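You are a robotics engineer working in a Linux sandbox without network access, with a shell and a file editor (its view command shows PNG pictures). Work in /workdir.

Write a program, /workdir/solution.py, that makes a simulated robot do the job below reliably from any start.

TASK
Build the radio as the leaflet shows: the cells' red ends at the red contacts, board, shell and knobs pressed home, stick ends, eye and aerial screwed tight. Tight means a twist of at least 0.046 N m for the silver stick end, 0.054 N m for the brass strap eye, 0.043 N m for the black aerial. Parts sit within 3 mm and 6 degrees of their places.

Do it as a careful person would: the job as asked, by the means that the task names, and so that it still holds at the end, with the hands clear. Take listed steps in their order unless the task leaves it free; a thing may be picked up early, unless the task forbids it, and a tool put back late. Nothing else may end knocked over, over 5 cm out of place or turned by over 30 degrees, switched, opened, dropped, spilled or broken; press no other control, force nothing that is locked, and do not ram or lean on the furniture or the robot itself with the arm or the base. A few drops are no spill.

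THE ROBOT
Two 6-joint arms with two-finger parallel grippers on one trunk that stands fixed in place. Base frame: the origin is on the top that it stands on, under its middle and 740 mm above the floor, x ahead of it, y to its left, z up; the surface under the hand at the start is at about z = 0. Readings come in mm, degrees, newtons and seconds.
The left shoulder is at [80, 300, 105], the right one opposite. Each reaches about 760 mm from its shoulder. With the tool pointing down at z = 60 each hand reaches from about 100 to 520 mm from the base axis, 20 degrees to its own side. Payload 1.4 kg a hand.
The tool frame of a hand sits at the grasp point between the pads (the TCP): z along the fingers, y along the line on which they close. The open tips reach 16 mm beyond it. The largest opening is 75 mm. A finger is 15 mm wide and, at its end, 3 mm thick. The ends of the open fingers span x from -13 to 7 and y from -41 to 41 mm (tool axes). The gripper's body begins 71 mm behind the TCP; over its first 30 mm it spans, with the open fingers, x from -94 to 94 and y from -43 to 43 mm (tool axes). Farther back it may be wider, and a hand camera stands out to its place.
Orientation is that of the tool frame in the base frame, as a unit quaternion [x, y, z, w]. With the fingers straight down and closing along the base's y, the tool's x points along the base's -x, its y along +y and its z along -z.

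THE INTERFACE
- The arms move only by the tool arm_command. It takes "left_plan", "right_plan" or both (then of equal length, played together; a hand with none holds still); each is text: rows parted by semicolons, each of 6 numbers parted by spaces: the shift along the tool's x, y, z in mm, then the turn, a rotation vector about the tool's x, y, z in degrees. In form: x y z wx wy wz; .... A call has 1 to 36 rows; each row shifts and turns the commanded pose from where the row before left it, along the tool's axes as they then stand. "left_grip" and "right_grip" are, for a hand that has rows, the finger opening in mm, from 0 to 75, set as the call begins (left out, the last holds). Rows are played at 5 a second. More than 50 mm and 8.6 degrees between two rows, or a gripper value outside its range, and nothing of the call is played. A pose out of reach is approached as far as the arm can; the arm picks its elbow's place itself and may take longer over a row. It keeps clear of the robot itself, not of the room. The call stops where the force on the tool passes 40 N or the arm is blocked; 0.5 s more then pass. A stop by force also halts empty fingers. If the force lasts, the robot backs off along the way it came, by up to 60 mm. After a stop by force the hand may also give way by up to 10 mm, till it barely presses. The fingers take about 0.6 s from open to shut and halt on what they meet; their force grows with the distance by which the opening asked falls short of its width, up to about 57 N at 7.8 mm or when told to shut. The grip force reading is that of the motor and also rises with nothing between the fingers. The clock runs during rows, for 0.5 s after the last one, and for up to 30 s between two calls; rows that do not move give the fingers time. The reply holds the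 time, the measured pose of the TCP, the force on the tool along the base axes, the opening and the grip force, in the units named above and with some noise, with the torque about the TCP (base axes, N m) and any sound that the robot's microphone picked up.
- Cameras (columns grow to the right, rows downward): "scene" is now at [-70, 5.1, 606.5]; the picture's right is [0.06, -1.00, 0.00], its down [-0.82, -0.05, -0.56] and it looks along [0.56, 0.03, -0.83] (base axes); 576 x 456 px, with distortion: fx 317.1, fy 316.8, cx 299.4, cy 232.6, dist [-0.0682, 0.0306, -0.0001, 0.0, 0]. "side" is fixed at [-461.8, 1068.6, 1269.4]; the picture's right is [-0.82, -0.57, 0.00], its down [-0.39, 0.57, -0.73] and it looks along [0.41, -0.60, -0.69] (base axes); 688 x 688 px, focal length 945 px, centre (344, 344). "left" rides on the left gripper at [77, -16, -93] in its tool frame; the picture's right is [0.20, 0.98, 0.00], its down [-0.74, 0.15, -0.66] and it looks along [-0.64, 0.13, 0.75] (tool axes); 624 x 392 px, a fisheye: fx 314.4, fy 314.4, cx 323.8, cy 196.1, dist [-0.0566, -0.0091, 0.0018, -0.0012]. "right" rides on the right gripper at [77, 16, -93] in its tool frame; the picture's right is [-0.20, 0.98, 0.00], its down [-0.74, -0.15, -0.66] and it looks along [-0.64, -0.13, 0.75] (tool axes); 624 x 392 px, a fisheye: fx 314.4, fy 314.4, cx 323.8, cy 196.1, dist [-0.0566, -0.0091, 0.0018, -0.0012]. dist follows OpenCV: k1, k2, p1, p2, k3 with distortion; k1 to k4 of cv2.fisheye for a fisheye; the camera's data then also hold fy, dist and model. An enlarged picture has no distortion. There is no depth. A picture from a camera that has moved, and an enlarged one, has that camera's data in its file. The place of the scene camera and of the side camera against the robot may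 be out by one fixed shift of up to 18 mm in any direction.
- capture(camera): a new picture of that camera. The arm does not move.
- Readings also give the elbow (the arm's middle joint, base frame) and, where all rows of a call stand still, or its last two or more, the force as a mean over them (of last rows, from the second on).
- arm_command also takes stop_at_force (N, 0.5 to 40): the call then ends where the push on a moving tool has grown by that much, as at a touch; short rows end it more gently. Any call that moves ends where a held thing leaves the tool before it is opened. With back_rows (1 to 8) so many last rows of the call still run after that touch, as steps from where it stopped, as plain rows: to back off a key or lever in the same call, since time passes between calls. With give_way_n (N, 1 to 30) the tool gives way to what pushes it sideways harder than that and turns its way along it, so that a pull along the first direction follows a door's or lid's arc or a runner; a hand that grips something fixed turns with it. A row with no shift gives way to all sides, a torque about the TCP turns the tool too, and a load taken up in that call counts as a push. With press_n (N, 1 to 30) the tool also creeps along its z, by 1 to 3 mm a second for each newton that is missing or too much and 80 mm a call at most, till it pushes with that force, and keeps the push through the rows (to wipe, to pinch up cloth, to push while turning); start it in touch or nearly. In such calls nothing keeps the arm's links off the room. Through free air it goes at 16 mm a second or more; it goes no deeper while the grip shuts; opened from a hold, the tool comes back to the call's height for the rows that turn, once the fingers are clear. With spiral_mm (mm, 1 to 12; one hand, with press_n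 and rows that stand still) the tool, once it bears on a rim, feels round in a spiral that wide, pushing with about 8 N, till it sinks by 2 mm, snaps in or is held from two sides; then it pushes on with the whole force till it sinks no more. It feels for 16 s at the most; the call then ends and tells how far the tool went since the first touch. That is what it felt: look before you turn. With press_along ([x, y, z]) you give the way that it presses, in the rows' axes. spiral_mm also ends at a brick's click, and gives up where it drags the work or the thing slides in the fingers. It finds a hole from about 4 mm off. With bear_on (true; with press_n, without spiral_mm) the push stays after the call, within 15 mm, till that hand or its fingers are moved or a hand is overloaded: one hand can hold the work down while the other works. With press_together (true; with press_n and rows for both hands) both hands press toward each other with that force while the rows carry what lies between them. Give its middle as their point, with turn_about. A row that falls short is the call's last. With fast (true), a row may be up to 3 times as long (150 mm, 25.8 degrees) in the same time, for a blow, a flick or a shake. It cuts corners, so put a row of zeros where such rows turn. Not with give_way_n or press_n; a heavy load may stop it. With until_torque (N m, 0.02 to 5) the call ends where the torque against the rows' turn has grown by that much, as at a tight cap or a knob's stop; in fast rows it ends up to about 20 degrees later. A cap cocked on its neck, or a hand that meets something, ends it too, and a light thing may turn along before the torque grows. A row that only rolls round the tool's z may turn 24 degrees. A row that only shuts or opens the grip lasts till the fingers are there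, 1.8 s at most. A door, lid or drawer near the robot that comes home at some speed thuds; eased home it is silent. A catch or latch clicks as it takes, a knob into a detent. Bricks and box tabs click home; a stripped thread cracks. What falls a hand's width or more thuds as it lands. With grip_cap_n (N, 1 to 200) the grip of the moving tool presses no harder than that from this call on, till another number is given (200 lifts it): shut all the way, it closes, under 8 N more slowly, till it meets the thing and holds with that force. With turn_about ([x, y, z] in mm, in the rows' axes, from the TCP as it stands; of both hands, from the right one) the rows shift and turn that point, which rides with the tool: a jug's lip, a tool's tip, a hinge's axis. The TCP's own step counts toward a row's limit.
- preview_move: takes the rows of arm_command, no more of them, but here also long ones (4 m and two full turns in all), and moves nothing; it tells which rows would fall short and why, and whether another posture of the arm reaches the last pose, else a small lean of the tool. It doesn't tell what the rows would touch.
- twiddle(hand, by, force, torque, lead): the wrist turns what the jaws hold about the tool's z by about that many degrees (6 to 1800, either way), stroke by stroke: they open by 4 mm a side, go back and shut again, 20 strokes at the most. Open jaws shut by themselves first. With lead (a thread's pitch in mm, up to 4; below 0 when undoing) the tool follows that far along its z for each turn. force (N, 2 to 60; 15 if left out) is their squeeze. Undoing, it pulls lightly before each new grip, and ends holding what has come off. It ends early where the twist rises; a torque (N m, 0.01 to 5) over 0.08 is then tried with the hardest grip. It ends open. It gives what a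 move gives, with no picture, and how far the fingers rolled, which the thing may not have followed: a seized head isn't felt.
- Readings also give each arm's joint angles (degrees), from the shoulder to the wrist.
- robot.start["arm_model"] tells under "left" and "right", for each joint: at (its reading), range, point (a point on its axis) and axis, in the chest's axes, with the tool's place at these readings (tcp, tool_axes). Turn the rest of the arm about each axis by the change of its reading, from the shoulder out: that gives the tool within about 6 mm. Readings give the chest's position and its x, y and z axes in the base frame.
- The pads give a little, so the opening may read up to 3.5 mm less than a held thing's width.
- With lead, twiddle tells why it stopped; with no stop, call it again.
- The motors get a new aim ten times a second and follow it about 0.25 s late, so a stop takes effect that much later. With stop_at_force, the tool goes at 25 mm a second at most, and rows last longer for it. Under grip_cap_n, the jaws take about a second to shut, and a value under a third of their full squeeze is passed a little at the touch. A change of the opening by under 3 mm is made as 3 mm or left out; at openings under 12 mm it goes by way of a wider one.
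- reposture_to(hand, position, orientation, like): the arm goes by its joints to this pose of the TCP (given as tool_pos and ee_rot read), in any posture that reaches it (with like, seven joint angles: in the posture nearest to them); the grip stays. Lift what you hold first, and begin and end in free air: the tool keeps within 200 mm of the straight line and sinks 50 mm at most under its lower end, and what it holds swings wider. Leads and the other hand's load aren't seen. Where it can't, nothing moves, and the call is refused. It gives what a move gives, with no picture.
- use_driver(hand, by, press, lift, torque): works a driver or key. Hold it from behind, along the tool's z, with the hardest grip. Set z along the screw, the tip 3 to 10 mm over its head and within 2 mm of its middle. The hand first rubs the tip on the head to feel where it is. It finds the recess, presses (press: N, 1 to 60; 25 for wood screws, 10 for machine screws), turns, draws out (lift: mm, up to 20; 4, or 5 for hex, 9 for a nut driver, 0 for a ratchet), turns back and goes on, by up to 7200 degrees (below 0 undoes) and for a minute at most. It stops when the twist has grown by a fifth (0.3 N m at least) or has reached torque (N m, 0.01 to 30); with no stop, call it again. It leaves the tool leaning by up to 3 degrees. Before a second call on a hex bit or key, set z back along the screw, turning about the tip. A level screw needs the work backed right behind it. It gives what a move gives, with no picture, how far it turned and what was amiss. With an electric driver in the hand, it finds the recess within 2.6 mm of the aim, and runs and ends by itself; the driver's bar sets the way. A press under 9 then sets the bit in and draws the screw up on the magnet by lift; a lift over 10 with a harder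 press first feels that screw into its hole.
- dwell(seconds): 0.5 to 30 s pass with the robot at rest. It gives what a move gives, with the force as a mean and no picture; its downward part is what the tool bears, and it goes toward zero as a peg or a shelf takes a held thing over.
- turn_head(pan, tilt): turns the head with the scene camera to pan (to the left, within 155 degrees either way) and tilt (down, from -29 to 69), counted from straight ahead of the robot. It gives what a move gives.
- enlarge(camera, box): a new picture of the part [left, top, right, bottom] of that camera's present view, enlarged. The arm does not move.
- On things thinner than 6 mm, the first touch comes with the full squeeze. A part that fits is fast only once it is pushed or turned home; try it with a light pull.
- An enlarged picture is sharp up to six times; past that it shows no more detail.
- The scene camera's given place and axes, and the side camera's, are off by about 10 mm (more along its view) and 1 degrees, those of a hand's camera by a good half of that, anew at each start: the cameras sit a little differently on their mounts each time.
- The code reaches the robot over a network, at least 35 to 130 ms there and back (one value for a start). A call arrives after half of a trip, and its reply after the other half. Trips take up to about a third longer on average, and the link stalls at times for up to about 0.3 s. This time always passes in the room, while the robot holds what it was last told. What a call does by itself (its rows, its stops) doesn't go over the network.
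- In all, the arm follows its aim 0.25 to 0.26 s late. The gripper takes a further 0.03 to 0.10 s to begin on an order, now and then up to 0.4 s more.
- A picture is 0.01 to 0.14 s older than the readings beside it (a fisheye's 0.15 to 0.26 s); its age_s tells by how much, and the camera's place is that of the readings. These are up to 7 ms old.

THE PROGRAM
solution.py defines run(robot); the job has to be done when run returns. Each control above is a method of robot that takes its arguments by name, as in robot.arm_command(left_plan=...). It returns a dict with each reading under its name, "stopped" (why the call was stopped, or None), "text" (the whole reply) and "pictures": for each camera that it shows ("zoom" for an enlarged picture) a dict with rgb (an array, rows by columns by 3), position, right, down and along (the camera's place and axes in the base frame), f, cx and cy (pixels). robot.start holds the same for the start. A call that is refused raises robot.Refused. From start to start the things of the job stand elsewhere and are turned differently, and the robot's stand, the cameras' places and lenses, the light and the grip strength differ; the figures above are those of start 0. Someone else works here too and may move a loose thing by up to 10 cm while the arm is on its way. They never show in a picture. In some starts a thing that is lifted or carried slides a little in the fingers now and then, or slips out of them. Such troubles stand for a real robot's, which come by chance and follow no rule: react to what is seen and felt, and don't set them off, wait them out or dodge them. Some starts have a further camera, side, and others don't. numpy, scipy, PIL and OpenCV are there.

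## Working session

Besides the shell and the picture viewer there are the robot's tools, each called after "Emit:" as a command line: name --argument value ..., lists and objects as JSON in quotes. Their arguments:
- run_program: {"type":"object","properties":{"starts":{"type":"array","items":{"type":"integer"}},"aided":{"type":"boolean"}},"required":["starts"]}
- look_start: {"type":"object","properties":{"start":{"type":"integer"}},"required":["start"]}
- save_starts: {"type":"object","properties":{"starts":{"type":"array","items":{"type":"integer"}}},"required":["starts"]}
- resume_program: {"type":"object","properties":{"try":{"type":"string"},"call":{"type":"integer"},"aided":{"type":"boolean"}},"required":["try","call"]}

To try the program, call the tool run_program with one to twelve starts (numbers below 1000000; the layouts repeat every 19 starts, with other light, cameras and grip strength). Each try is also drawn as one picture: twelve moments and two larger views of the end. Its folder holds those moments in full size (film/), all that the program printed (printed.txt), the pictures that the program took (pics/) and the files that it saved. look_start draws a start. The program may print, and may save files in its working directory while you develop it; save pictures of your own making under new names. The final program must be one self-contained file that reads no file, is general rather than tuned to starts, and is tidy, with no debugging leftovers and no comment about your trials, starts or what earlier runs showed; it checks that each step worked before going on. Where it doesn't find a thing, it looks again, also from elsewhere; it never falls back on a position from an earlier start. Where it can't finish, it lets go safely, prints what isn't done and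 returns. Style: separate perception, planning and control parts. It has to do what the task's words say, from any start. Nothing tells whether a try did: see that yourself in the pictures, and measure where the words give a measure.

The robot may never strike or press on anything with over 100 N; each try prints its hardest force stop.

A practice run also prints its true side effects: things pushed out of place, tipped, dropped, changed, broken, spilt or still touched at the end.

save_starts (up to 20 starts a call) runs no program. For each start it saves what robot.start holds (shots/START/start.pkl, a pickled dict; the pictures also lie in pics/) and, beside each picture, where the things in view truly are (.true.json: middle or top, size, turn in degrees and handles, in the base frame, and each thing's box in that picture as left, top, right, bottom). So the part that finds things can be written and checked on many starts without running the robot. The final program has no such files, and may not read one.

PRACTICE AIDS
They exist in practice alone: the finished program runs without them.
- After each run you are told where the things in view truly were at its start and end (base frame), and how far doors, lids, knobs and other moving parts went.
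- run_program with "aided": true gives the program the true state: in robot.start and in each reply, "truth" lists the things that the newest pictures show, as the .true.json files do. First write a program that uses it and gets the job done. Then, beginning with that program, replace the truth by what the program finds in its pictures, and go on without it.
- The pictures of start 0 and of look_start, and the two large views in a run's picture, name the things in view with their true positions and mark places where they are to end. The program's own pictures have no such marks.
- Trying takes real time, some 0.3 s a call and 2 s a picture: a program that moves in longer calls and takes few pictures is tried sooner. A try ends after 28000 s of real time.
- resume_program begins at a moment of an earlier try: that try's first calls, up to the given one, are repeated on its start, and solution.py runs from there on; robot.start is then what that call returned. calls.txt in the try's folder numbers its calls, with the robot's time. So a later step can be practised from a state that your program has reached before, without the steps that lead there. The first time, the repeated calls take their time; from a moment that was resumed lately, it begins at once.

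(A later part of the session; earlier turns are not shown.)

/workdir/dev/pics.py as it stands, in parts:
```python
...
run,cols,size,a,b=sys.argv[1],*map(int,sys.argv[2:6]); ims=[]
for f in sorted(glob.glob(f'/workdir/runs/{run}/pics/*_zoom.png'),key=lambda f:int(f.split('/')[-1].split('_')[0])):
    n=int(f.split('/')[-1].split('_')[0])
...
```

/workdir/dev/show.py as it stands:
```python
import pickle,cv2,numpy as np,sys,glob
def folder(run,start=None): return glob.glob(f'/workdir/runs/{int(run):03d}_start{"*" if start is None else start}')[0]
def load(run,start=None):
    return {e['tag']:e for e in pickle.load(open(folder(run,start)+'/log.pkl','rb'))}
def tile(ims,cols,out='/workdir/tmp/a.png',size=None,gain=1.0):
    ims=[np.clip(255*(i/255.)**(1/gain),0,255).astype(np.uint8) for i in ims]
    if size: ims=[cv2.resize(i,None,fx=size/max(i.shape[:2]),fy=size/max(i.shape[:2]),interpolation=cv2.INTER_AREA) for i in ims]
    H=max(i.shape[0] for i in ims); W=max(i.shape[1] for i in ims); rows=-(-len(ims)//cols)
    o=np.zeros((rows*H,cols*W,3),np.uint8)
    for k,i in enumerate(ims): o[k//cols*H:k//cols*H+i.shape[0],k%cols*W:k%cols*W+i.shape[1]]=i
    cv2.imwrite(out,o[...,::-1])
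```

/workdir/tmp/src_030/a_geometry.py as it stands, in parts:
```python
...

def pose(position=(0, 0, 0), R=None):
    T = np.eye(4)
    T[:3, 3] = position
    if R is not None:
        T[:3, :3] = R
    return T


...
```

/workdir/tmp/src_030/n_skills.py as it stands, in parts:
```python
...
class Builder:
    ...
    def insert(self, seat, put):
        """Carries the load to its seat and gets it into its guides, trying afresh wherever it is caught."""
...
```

```bash
cd /workdir; cat dev/lk.py | head -40; ls runs/030_start1009/pics | wc -l; ls runs/030_start1011/pics | wc -l; ls runs/030_start1009/pics | tail -2;  ls runs/030_start1011/pics | tail -2; ls runs/030_start1011/film; awk '$2>1640' runs/030_start1011/calls.txt | awk '{printf "%s:%s:%s ", $1,$2,substr($4,1,1)}' | cut -c1-3500
```

```text
import sys,glob,cv2,numpy as np
sys.path.insert(0,'/workdir/dev')
from show import tile
run=sys.argv[1]; cols=int(sys.argv[2]); size=int(sys.argv[3]); ims=[]
for a in sys.argv[4:]:
    r=run
    if ':' in a: r,a=a.split(':')
    lo,hi=(a.split('-')*2)[:2]
    for f in sorted(glob.glob(f'/workdir/runs/{r}/look/*.jpg')):
        if int(lo)<=int(f.split('/')[-1][:4])<=int(hi): ims.append(cv2.imread(f)[...,::-1])
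tile(ims,cols,size=size); print(len(ims))
628
754
625_zoom.json
625_zoom.png
999_zoom.json
999_zoom.png
00_0s.png
01_56s.png
02_114s.png
03_199s.png
04_317s.png
05_484s.png
06_736s.png
07_909s.png
08_1120s.png
09_1394s.png
10_1725s.png
11_2025s.png
1036:1645.3:a 1037:1646.3:a 1038:1653.1:a 1039:1654.0:a 1040:1660.6:a 1041:1661.5:a 1042:1668.3:a 1043:1669.3:a 1044:1675.8:a 1045:1676.8:a 1046:1683.5:a 1047:1684.5:a 1048:1691.2:a 1049:1692.4:a 1050:1699.2:a 1051:1700.1:a 1052:1707.9:a 1053:1708.8:a 1054:1715.6:a 1055:1716.5:a 1056:1720.1:a 1057:1721.0:a 1058:1723.6:a 1059:1724.5:a 1060:1725.5:a 1061:1726.5:a 1062:1728.2:a 1063:1737.4:a 1064:1738.5:a 1065:1738.6:e 1066:1741.4:a 1067:1743.8:a 1068:1744.7:a 1069:1745.7:a 1070:1746.8:a 1071:1746.9:e 1072:1748.4:a 1073:1754.1:a 1074:1754.2:e 1075:1755.7:a 1076:1757.1:a 1077:1758.4:a 1078:1760.2:a 1079:1762.7:a 1080:1762.7:e 1081:1765.8:a 1082:1768.2:a 1083:1769.1:a 1084:1770.2:a 1085:1770.3:e 1086:1771.8:a 1087:1775.7:a 1088:1775.8:e 1089:1777.3:a 1090:1778.6:a 1091:1779.9:a 1092:1781.7:a 1093:1789.2:a 1094:1797.1:a 1095:1798.1:a 1096:1798.1:e 1097:1799.8:a 1098:1802.2:a 1099:1803.2:a 1100:1804.1:a 1101:1804.2:e 1102:1805.7:a 1103:1809.4:a 1104:1809.4:e 1105:1812.0:a 1106:1812.0:e 1107:1813.4:a 1108:1814.3:a 1109:1814.4:e 1110:1816.0:a 1111:1816.1:e 1112:1817.4:a 1113:1818.4:a 1114:1818.4:e 1115:1820.0:a 1116:1820.1:e 1117:1827.2:a 1118:1827.3:e 1119:1829.6:a 1120:1829.6:e 1121:1831.5:a 1122:1831.5:e 1123:1834.0:a 1124:1834.0:e 1125:1835.4:a 1126:1835.5:e 1127:1837.6:a 1128:1839.4:a 1129:1840.7:a 1130:1840.8:e 1131:1842.2:a 1132:1843.2:a 1133:1843.3:e 1134:1844.7:a 1135:1845.7:a 1136:1846.6:a 1137:1846.7:e 1138:1849.0:a 1139:1851.2:a 1140:1851.3:e 1141:1857.5:a 1142:1859.2:a 1143:1860.2:a 1144:1867.1:a 1145:1868.0:a 1146:1874.4:a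 1147:1875.7:a 1148:1882.3:a 1149:1883.3:a 1150:1890.0:a 1151:1891.4:a 1152:1898.2:a 1153:1899.1:a 1154:1900.0:a 1155:1901.8:a 1156:1908.8:a 1157:1908.8:e 1158:1914.0:a 1159:1914.0:e 1160:1916.7:a 1161:1918.8:a 1162:1919.8:a 1163:1920.8:a 1164:1921.9:a 1165:1922.0:e 1166:1923.1:a 1167:1924.0:a 1168:1925.0:a 1169:1925.0:e 1170:1926.5:a 1171:1928.0:a 1172:1928.0:e 1173:1931.0:a 1174:1931.0:e 1175:1933.3:a 1176:1933.3:e 1177:1935.2:a 1178:1936.2:a 1179:1937.1:a 1180:1938.1:a 1181:1939.0:a 1182:1939.0:e 1183:1941.0:a 1184:1941.9:a 1185:1942.9:a 1186:1942.9:e 1187:1944.9:a 1188:1945.9:a 1189:1946.8:a 1190:1947.8:a 1191:1948.8:a 1192:1949.7:a 1193:1949.7:e 1194:1951.8:a 1195:1952.7:a 1196:1953.7:a 1197:1953.7:e 1198:1957.0:a 1199:1958.4:a 1200:1960.0:a 1201:1960.0:e 1202:1962.0:a 1203:1964.5:a 1204:1966.3:a 1205:1967.6:a 1206:1970.7:a 1207:1971.7:a 1208:1978.1:a 1209:1979.1:a 1210:1985.9:a 1211:1986.8:a 1212:1993.2:a 1213:1993.9:a 1214:2000.5:a 1215:2001.4:a 1216:2003.4:a 1217:2004.4:a 1218:2005.9:a 1219:2006.9:a 1220:2007.8:a 1221:2008.8:a 1222:2009.7:a 1223:2010.7:a 1224:2011.6:a 1225:2012.6:a 1226:2013.5:a 1227:2014.5:a 1228:2015.5:a 1229:2016.5:a 1230:2018.2:a 1231:2025.2:a 
```

```bash
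cd /workdir; export PYTHONPATH=$PYTHONPATH:/workdir/dev OMP_NUM_THREADS=1 OPENBLAS_NUM_THREADS=1
cat > dev/pk.py <<'E'
"""pk.py RUN cols size from to [step]: contact sheet of a try's own pictures (index in sorted order; negative = from the end)."""
import sys,glob,cv2,json,numpy as np
sys.path.insert(0,'/workdir/dev')
from show import tile
run=sys.argv[1]; cols=int(sys.argv[2]); size=int(sys.argv[3])
fs=sorted(glob.glob(f'/workdir/runs/{run}/pics/*_zoom.png'),key=lambda f:int(f.split('/')[-1].split('_')[0]))
calls=[l.split() for l in open(f'/workdir/runs/{run}/calls.txt') if 'enlarge' in l]
print(len(fs),len(calls))
lo,hi=int(sys.argv[4]),int(sys.argv[5]); step=int(sys.argv[6]) if len(sys.argv)>6 else 1
ims=[]
for f,c in list(zip(fs,calls)):
    if lo<=int(c[0])<=hi:
        im=cv2.imread(f)[...,::-1].copy(); j=json.load(open(f[:-3]+'json'))
        cv2.putText(im,f'{c[0]} {float(c[1]):.0f}s',(5,40),0,1.3,(255,255,0),3)
        ims.append(im); print(c[0],c[1],f.split('/')[-1],j['position'],j['along'])
tile(ims[::step],cols,size=size)
E
python dev/pk.py 030_start1011 6 260 1096 1231
```

```text
373 373
1096 1798.1 1160_zoom.png [115.6, 73.8, 161.5] [0.2648, -0.5918, -0.7614]
1101 1804.2 1165_zoom.png [117.5, 72.4, 113.4] [0.2704, -0.6004, -0.7526]
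1104 1809.4 1168_zoom.png [375.7, 127.0, 189.1] [-0.0509, -0.6802, -0.7313]
1106 1812.0 1170_zoom.png [374.1, 121.4, 169.8] [-0.0705, -0.6581, -0.7496]
1109 1814.4 1173_zoom.png [377.2, 122.6, 169.3] [-0.0608, -0.6619, -0.7471]
1111 1816.1 1176_zoom.png [376.2, 121.3, 171.8] [-0.0521, -0.6399, -0.7667]
1114 1818.4 1179_zoom.png [374.1, 117.5, 171.5] [-0.0526, -0.6378, -0.7684]
1116 1820.1 1181_zoom.png [373.6, 114.6, 175.4] [-0.0563, -0.6086, -0.7914]
1118 1827.3 1183_zoom.png [333.0, -11.7, 201.6] [0.2991, 0.4709, -0.8299]
1120 1829.6 1185_zoom.png [336.7, -11.5, 187.9] [0.2904, 0.4557, -0.8415]
1122 1831.5 1187_zoom.png [328.2, -20.8, 195.3] [0.3492, 0.5239, -0.777]
1124 1834.0 1189_zoom.png [326.8, -24.6, 176.2] [0.3502, 0.5413, -0.7644]
1126 1835.5 1191_zoom.png [326.5, -25.4, 173.1] [0.3444, 0.5466, -0.7633]
1130 1840.8 1195_zoom.png [326.7, -25.6, 170.6] [0.3388, 0.5523, -0.7617]
1133 1843.3 1198_zoom.png [327.0, -25.5, 174.0] [0.3385, 0.5525, -0.7617]
1137 1846.7 1202_zoom.png [331.5, -23.5, 172.8] [0.3382, 0.5531, -0.7614]
1140 1851.3 1205_zoom.png [330.9, -23.9, 165.2] [0.3339, 0.5526, -0.7636]
1157 1908.8 1222_zoom.png [-73.3, 8.1, 603.5] [0.5336, 0.0496, -0.8443]
1159 1914.0 1225_zoom.png [350.2, -28.1, 214.7] [0.1796, 0.5973, -0.7817]
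1165 1922.0 1231_zoom.png [349.1, -30.0, 163.6] [0.1748, 0.6006, -0.7802]
1169 1925.0 1235_zoom.png [346.7, -31.6, 164.0] [0.1777, 0.5988, -0.7809]
1172 1928.0 1238_zoom.png [353.8, -23.4, 199.3] [0.1538, 0.554, -0.8182]
1174 1931.0 1240_zoom.png [353.6, -24.1, 191.5] [0.122, 0.516, -0.8479]
1176 1933.3 1242_zoom.png [354.7, -25.1, 185.8] [0.1198, 0.5254, -0.8423]
1182 1939.0 1248_zoom.png [356.4, -22.6, 181.5] [0.1081, 0.534, -0.8385]
1186 1942.9 1252_zoom.png [354.7, -22.3, 185.1] [0.1103, 0.5333, -0.8387]
1193 1949.7 1259_zoom.png [355.3, -22.3, 181.4] [0.1157, 0.5325, -0.8384]
1197 1953.7 1263_zoom.png [353.1, -23.1, 183.1] [0.1232, 0.533, -0.8371]
1201 1960.0 1267_zoom.png [351.6, -24.0, 175.7] [0.132, 0.5266, -0.8398]
```

View /workdir/tmp/a.png

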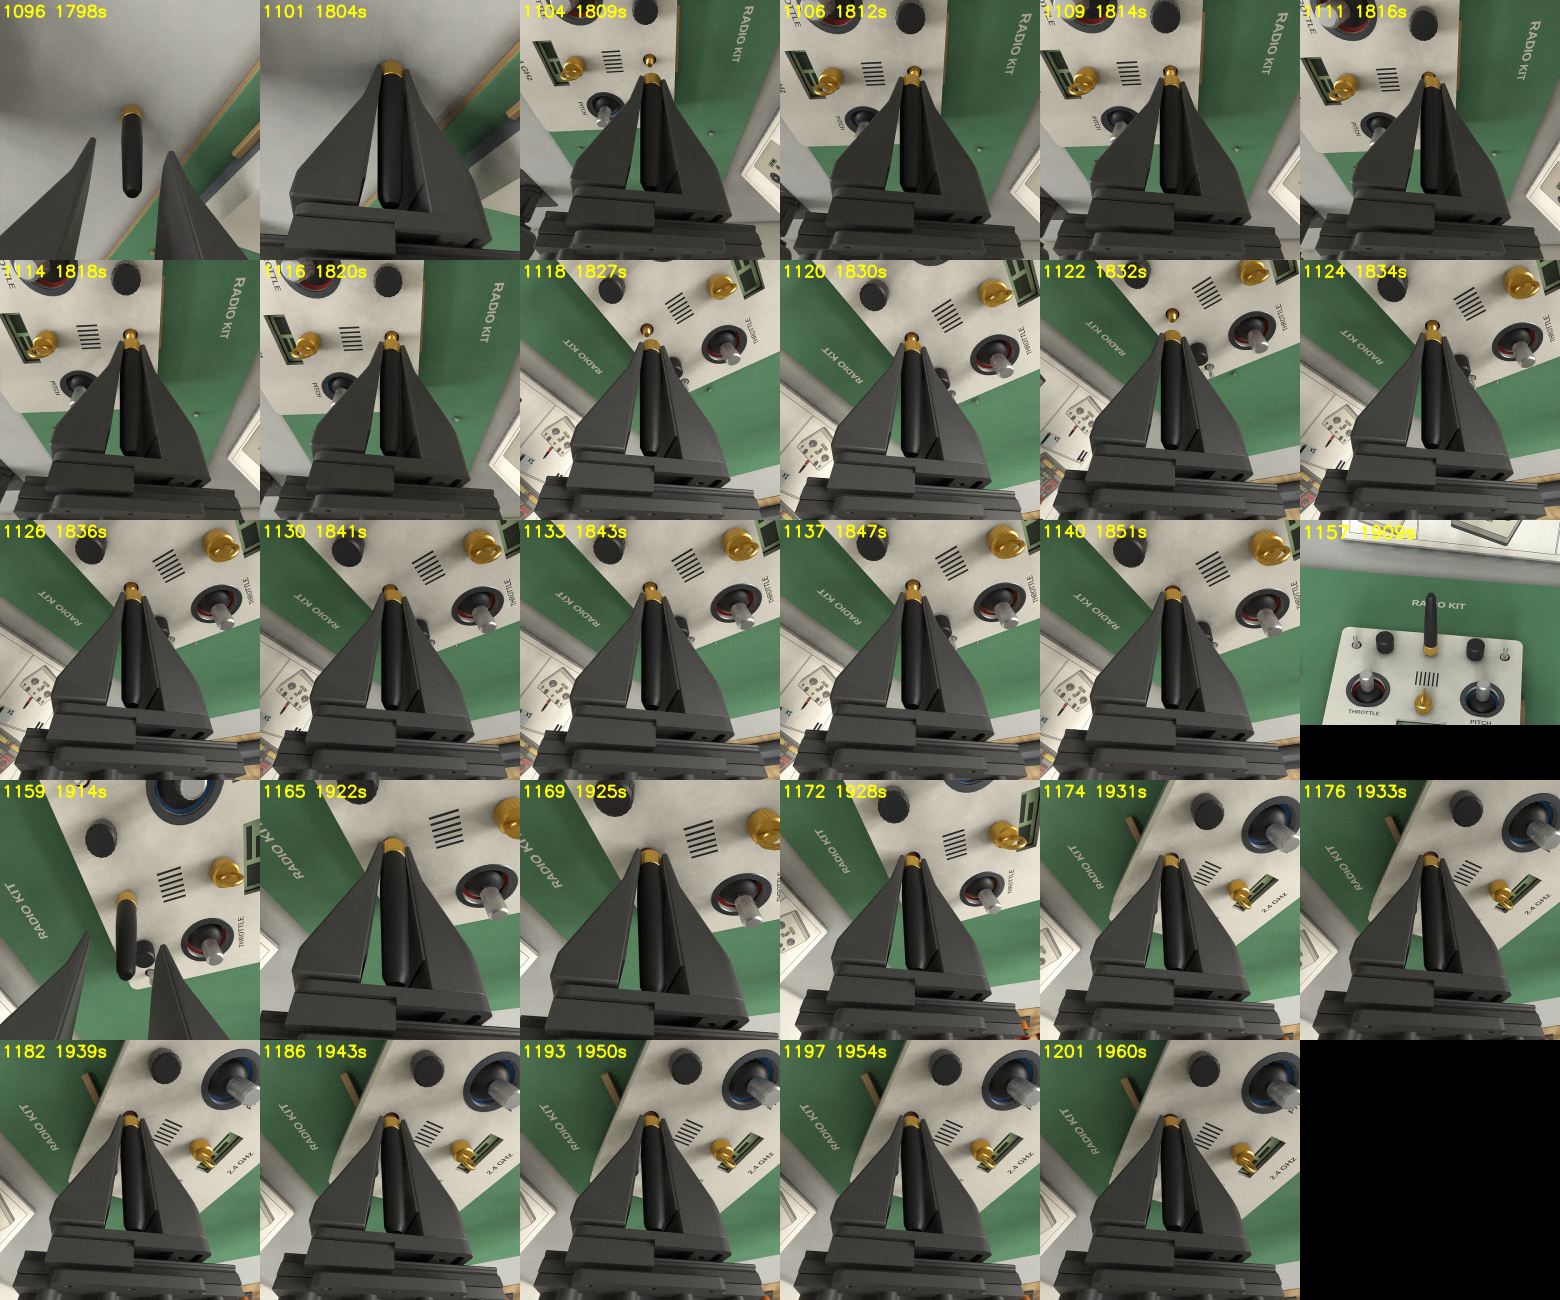

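```bash
cd /workdir; export PYTHONPATH=$PYTHONPATH:/workdir/dev OMP_NUM_THREADS=1 OPENBLAS_NUM_THREADS=1
awk '$2>690 && $2<830' runs/030_start1009/calls.txt | awk '{printf "%s:%s:%s ", $1,$2,substr($4,1,1)}' | cut -c1-2500; echo; python dev/pk.py 030_start1009 6 260 440 476 | cut -c1-100
```

```text
415:690.6:a 416:690.6:e 417:698.5:a 418:698.6:e 419:698.9:e 420:699.2:e 421:699.5:e 422:699.9:e 423:700.2:e 424:700.5:e 425:700.9:e 426:707.5:a 427:707.6:e 428:709.1:a 429:711.5:a 430:712.4:a 431:713.4:a 432:713.5:e 433:715.0:a 434:719.1:a 435:719.9:a 436:727.8:a 437:727.8:e 438:729.0:e 439:729.4:e 440:729.9:e 441:730.4:e 442:730.8:e 443:731.2:e 444:731.3:e 445:731.4:e 446:731.5:e 447:731.5:e 448:731.6:e 449:731.7:e 450:731.8:e 451:731.9:e 452:731.9:e 453:732.0:e 454:732.1:e 455:732.1:e 456:732.2:e 457:732.3:e 458:734.0:e 459:738.4:e 460:744.5:e 461:747.5:e 462:751.9:e 463:755.9:e 464:758.5:e 465:759.9:e 466:761.4:e 467:763.6:e 468:768.7:e 469:770.7:e 470:776.5:e 471:779.0:e 472:783.9:a 473:784.0:e 474:793.3:a 475:793.4:e 476:795.7:e 477:796.8:e 478:797.3:e 479:798.0:e 480:798.5:e 481:798.9:e 482:803.2:a 483:803.3:e 484:813.2:a 485:813.2:e 486:814.9:e 487:815.6:e 488:816.0:e 489:816.5:e 490:817.0:e 491:817.5:e 492:821.8:a 493:821.9:e 

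310 310
440 729.9 487_zoom.png [-70.8, 30.3, 610.9] [0.571, 0.1937, -0.7978]
441 730.4 488_zoom.png [-70.8, 30.3, 610.9] [0.571, 0.1937, -0.7978]
442 730.8 489_zoom.png [-70.8, 30.3, 610.9] [0.571, 0.1937, -0.7978]
443 731.2 490_zoom.png [-70.8, 30.3, 610.9] [0.571, 0.1937, -0.7978]
444 731.3 491_zoom.png [-70.8, 30.3, 610.9] [0.571, 0.1937, -0.7978]
445 731.4 492_zoom.png [-70.8, 30.3, 610.9] [0.571, 0.1937, -0.7978]
446 731.5 493_zoom.png [-70.8, 30.3, 610.9] [0.571, 0.1937, -0.7978]
447 731.5 494_zoom.png [-70.8, 30.3, 610.9] [0.571, 0.1937, -0.7978]
448 731.6 495_zoom.png [-70.8, 30.3, 610.9] [0.571, 0.1937, -0.7978]
449 731.7 496_zoom.png [-70.8, 30.3, 610.9] [0.571, 0.1937, -0.7978]
450 731.8 497_zoom.png [-70.8, 30.3, 610.9] [0.571, 0.1937, -0.7978]
451 731.9 498_zoom.png [-70.8, 30.3, 610.9] [0.571, 0.1937, -0.7978]
452 731.9 499_zoom.png [-70.8, 30.3, 610.9] [0.571, 0.1937, -0.7978]
453 732.0 500_zoom.png [-70.8, 30.3, 610.9] [0.571, 0.1937, -0.7978]
454 732.1 501_zoom.png [-70.8, 30.3, 610.9] [0.571, 0.1937, -0.7978]
455 732.1 502_zoom.png [-70.8, 30.3, 610.9] [0.571, 0.1937, -0.7978]
456 732.2 503_zoom.png [-70.8, 30.3, 610.9] [0.571, 0.1937, -0.7978]
457 732.3 504_zoom.png [-70.8, 30.3, 610.9] [0.571, 0.1937, -0.7978]
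458 734.0 505_zoom.png [-70.8, 30.3, 610.9] [0.571, 0.1937, -0.7978]
459 738.4 506_zoom.png [-70.8, 30.3, 610.9] [0.571, 0.1937, -0.7978]
460 744.5 507_zoom.png [-70.8, 30.3, 610.9] [0.571, 0.1937, -0.7978]
461 747.5 508_zoom.png [-70.8, 30.3, 610.9] [0.571, 0.1937, -0.7978]
462 751.9 509_zoom.png [-70.8, 30.3, 610.9] [0.571, 0.1937, -0.7978]
463 755.9 510_zoom.png [-70.8, 30.3, 610.9] [0.571, 0.1937, -0.7978]
464 758.5 511_zoom.png [-70.8, 30.3, 610.9] [0.571, 0.1937, -0.7978]
465 759.9 512_zoom.png [-70.8, 30.3, 610.9] [0.571, 0.1937, -0.7978]
466 761.4 513_zoom.png [-70.8, 30.3, 610.9] [0.571, 0.1937, -0.7978]
467 763.6 514_zoom.png [-70.8, 30.3, 610.9] [0.571, 0.1937, -0.7978]
468 768.7 515_zoom.png [-70.8, 30.3, 610.9] [0.571, 0.1937, -0.7978]
469 770.7 517_zoom.png [-70.8, 30.3, 610.9] [0.571, 0.1937, -0.7978]
470 776.5 518_zoom.png [-70.8, 30.3, 610.9] [0.571, 0.1937, -0.7978]
471 779.0 519_zoom.png [-70.8, 30.3, 610.9] [0.571, 0.1937, -0.7978]
473 784.0 521_zoom.png [237.0, 180.8, 349.7] [0.3613, 0.4421, -0.8211]
475 793.4 523_zoom.png [-70.8, 30.3, 610.9] [0.571, 0.1937, -0.7978]
476 795.7 524_zoom.png [-70.8, 30.3, 610.9] [0.571, 0.1937, -0.7978]
```

```bash
cd /workdir; cat src/g_map.py
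```

```text
# ======================================================================
# Perception: what stands where
# ======================================================================

CLEARLY_SEEN, VERIFIED, FOUND = 0.62, 0.46, 0.38  # scores of a sighting


class HeightMap:
    """The height of whatever stands on the table, in cells of a millimetre."""

    ORIGIN, SIZE = np.array([-150, -700]), (1000, 1550)
    MARGINS = (1, 3, 6, 12, 18, 24)

    def __init__(self, things):
        """things lists (shape, pose) pairs."""
        self.heights = np.zeros(self.SIZE, np.float32)
        solids = [apply(T, corners) for shape, T in things for corners in shape.solids]
        for corners in sorted(solids, key=lambda c: c[:, 2].max()):
            outline = cv2.convexHull(np.round(16 * (corners[:, :2] - self.ORIGIN)[:, ::-1]).astype(np.int32))
            cv2.fillConvexPoly(self.heights, outline, float(corners[:, 2].max()), shift=4)

    @staticmethod
    def _disc(radius):
        return cv2.getStructuringElement(cv2.MORPH_ELLIPSE, (2 * radius + 1,) * 2)

    def _widened(self):
        layers = [self.heights]
        for growth in np.diff(np.r_[0, self.MARGINS]):
            layers.append(cv2.dilate(layers[-1], self._disc(growth)))
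        return np.array(layers[1:])

    def _narrowed(self):
        return cv2.erode(self.heights, self._disc(2))

    def _cells(self, points):
        return tuple(np.clip((points[..., k] - self.ORIGIN[k] + 0.5).astype(int), 0, self.SIZE[k] - 1) for k in (0, 1))

    def height(self, points, level):
        """The greatest height within the margin of this level around each point."""
        return self._widened[(np.minimum(level, len(self.MARGINS) - 1), *self._cells(points))]

    def floor(self, points):
        """The height of what is wide enough to carry a part at these points."""
        return self._narrowed[self._cells(points)]


@dataclass(eq=False)
class Part:
    kind: Kind
    T: np.ndarray = None  # None while it is in a hand or its place is unknown
    seat: int = None      # which of its kind's seats it has been put on
    sure: bool = True     # false until a hand's camera has seen how it lies
    fast: bool = False    # it is on its seat, and pressed home or screwed tight if it has to be
    turned: float = 0.0   # degrees by which it has been screwed on
    last_T: np.ndarray = None  # where it was lost from sight; that place is kept clear until it is found

    def lose(self):
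        self.T, self.last_T = None, self.T

    def loosen(self):
        self.seat, self.fast, self.sure, self.turned = None, False, False, 0.0


class Bench:
    """The table with the arms, the radio, the leaflet and the parts."""

    def __init__(self, arms, radio):
        self.arms, self.radio = arms, radio
        self.mast = np.eye(4)
        self.leaflet = (leaflet_shape(760)[1], radio @ LEAFLET_PLACE)  # until it is found, wherever it might stand
        self.parts = [Part(kind) for kind in LEAFLET_ORDER for _ in kind.seats]
        self.misses = []     # (kind, point) wherever a close look has not found what was expected
        self.reserved = []   # points near which nothing is to be set down
        self.last_seen = []  # the point at which a part was last lost from sight, if any

    def seat_pose(self, kind, seat):
        return self.radio @ kind.seats[seat]

    def placed(self, *without):
        return [part for part in self.parts if part.T is not None and part not in without]

    def loose(self, kind):
        return [part for part in self.placed() if part.kind is kind and part.seat is None]

    def move_frame(self, change):
        """Moves the fixed things, all of which were placed by the radio."""
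        self.radio, self.mast = change @ self.radio, change @ self.mast
        self.leaflet = self.leaflet[0], change @ self.leaflet[1]

    def stand(self):
        """What the robot itself has standing on the table."""
        return [(MAST, self.mast)] + [(ARM_FOOT, pose(arm.base * (1, 1, 0))) for arm in self.arms]

    def heights(self, *without):
        fixed = [(MAT, self.radio), (BACK, self.radio), (WALLS, self.radio), self.leaflet, *self.stand()]
        unseen = [(part.kind.shape, part.last_T) for part in self.parts if part.last_T is not None]
        return HeightMap(fixed + unseen + [(part.kind.shape, part.T) for part in self.placed(*without)])

    def ground(self, kind):
        """The heights of what a loose part of this kind can rest on."""
        if kind is FRONT:
            return HeightMap([(MAT, self.radio), (PERCH, self.radio)])
        seated = [(part.kind.shape, part.T) for part in self.placed() if part.seat is not None]
        return HeightMap([(MAT, self.radio), (BACK, self.radio)] + seated)

    def hiders(self, picture, point, radius, without=None):
        """What may stand between a picture's camera and a ball around this point."""
        def in_the_way(centre, size):
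            sight = point - picture.eye
            along = np.clip((centre - picture.eye) @ sight / (sight @ sight), 0, 1)
            return norm(picture.eye + along * sight - centre) < size + radius
        things = [(part.kind.shape, part.T, 1.0) for part in self.placed(without)
                  if in_the_way(apply(part.T, part.kind.middle), part.kind.radius)]
        if without is not BACK and in_the_way(self.radio[:3, 3], 120):
            things.append((BACK, self.radio, 1.0))
        if apply(inverse(self.leaflet[1]), point)[1] > -radius:
            things.append((*self.leaflet, 1.0))
        return things + picture.hiders

    def on_table(self, points):
        """For each point: is it on the part of the table where loose things can lie?"""
        x, y = apply(inverse(self.radio), points)[..., :2].T
        return (np.abs(x) < 600) & (y < 330) & (points[..., 0] > 30)

    def likely_places(self, pictures, kind):
        """Points at which the pictures have a patch that could be a part of this kind, the most telling first."""
        known = [(BACK, self.radio), (JIG, self.radio), self.leaflet] + [(part.kind.shape, part.T) for part in self.placed()]
        places = []
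        for picture in pictures:
            pixels, strengths = colour_patches(picture, kind, known, self.stand() + [h[:2] for h in picture.hiders])
            points = picture.at_height(pixels, MAT_TOP + 10)
            places += [place for place, fine in zip(zip(strengths, points), self.on_table(points)) if fine]
        chosen = []
        for _, point in sorted(places, key=lambda place: -place[0]):
            if all(norm(point - other) > 0.7 * kind.radius for other in chosen):
                chosen.append(point)
        return chosen

    def sight(self, picture, part, near, reach):
        """The best reading of a picture as this part, resting within reach of a point."""
        kind, ground = part.kind, self.ground(part.kind)
        hiders = self.hiders(picture, near, kind.radius, without=part)
        others = [(other.kind.shape, other.T) for other in self.placed(part)]
        sighting = locate(picture, kind, near, reach, ground, hiders, others)
        sighting.score *= min(1, share_in_view(picture, kind.shape, sighting.T, hiders) / 0.7)
        centre = apply(sighting.T, kind.middle)
        alike = np.reshape([apply(other.T, kind.middle) for other in self.placed(part) if other.kind is kind], (-1, 3))
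        in_line = norm(np.cross(alike - centre, unit(centre - picture.eye))) < kind.holds[0].width / 2
        if in_line.any() or norm(centre - near) > reach + kind.radius + 30:
            sighting.score = 0.0
        return sighting

    def confirm(self, view):
        """Forgets the places of those loose parts that are no longer seen there. view(point, radius) takes a picture."""
        for part in [part for part in self.placed() if part.seat is None]:
            kind, centre = part.kind, apply(part.T, part.kind.middle)
            picture = view(centre, 2 * kind.radius + 15)
            if share_in_view(picture, kind.shape, part.T, self.hiders(picture, centre, kind.radius, part)) > 0.5:
                sighting = self.sight(picture, part, centre, kind.radius / 2)
                if sighting.score < FOUND:
                    part.lose()
                elif norm(apply(sighting.T, kind.middle) - centre) > 5:
                    part.T, part.sure = sighting.T, False

    def search(self, view, overviews):
        """Finds the parts whose places are unknown, and returns those that it has seen but faintly.

        view(point, radius) takes a closer picture.
        """
        tried, faint = {}, []
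        for count, least in ((2, CLEARLY_SEEN), (5, CLEARLY_SEEN), (14, FOUND)):
            for part in sorted(self.lost(), key=lambda part: SEARCH_ORDER.index(part.kind)):
                kind, best = part.kind, Sighting(None, least)
                for point in self.likely_places(overviews, kind)[:count]:
                    key = (kind, *np.round(point))
                    if key not in tried:
                        tried[key] = self.sight(view(point, 2 * kind.radius + 15), part, point, kind.radius / 2)
                    if tried[key].score > best.score and self.has_room(kind, tried[key].T):
                        best = tried[key]
                    if best.score > CLEARLY_SEEN:
                        break
                if best.T is not None:
                    part.T, part.last_T, part.sure = best.T, None, False
                    faint += [part] * int(best.score < CLEARLY_SEEN)
        return faint

    def lost(self):
        return [part for part in self.parts if part.T is None]

    def miss(self, part):
        centre = apply(part.T, part.kind.middle)
        part.lose()
        self.misses.append((part.kind, centre))
        self.last_seen = [centre]

    def has_room(self, kind, T, without=None):
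        """Can a part of this kind be at pose T, where no other is and where it has not been missed before?"""
        centre = apply(T, kind.middle)
        if any(missed is kind and norm(point - centre) < 12 for missed, point in self.misses):
            return False
        return all(part.kind.shape.distance(apply(inverse(part.T), centre[None]))[0] > 3 for part in self.placed(without))
```

```bash
cd /workdir; export PYTHONPATH=$PYTHONPATH:/workdir/dev OMP_NUM_THREADS=1 OPENBLAS_NUM_THREADS=1
sed -i 's/ims.append(im); print(.*$/ims.append(im)/; s/^tile(ims\[::step\]/tile(ims[::step]/' dev/pk.py
python - <<'E'
import sys,glob,cv2,json,numpy as np
sys.path.insert(0,'/workdir/dev')
from show import tile
run='030_start1009'
fs=sorted(glob.glob(f'/workdir/runs/{run}/pics/*_zoom.png'),key=lambda f:int(f.split('/')[-1].split('_')[0]))
calls=[l.split() for l in open(f'/workdir/runs/{run}/calls.txt') if 'enlarge' in l]
ims=[]
for f,c in zip(fs,calls):
    j=json.load(open(f[:-3]+'json'))
    if int(c[0])>=416 and (j['position'][2]<550 or int(c[0]) in (425,437,458,459,460,475)):
        im=cv2.imread(f)[...,::-1].copy()
        cv2.putText(im,f'{c[0]} {float(c[1]):.0f}s',(5,40),0,1.3,(255,255,0),3)
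        ims.append(im); print(c[0],c[1],j['position'])
tile(ims[:15],5,size=320)
E
```

```text
416 690.6 [300.3, -34.7, 153.4]
425 700.9 [-70.8, 30.3, 610.9]
427 707.6 [134.6, 512.6, 183.4]
432 713.5 [134.9, 514.4, 140.3]
437 727.8 [-70.8, 30.3, 610.9]
458 734.0 [-70.8, 30.3, 610.9]
459 738.4 [-70.8, 30.3, 610.9]
460 744.5 [-70.8, 30.3, 610.9]
473 784.0 [237.0, 180.8, 349.7]
475 793.4 [-70.8, 30.3, 610.9]
483 803.3 [234.6, 180.5, 349.1]
493 821.9 [233.5, 179.3, 350.3]
503 841.1 [233.7, 180.7, 350.2]
513 860.1 [235.9, 179.8, 349.9]
523 880.4 [230.3, 114.9, 310.5]
533 898.9 [255.8, 153.2, 310.8]
543 919.0 [256.5, 154.7, 313.0]
553 939.8 [256.0, 153.7, 312.2]
563 959.9 [255.8, 155.4, 311.7]
573 979.7 [254.6, 155.1, 310.6]
```

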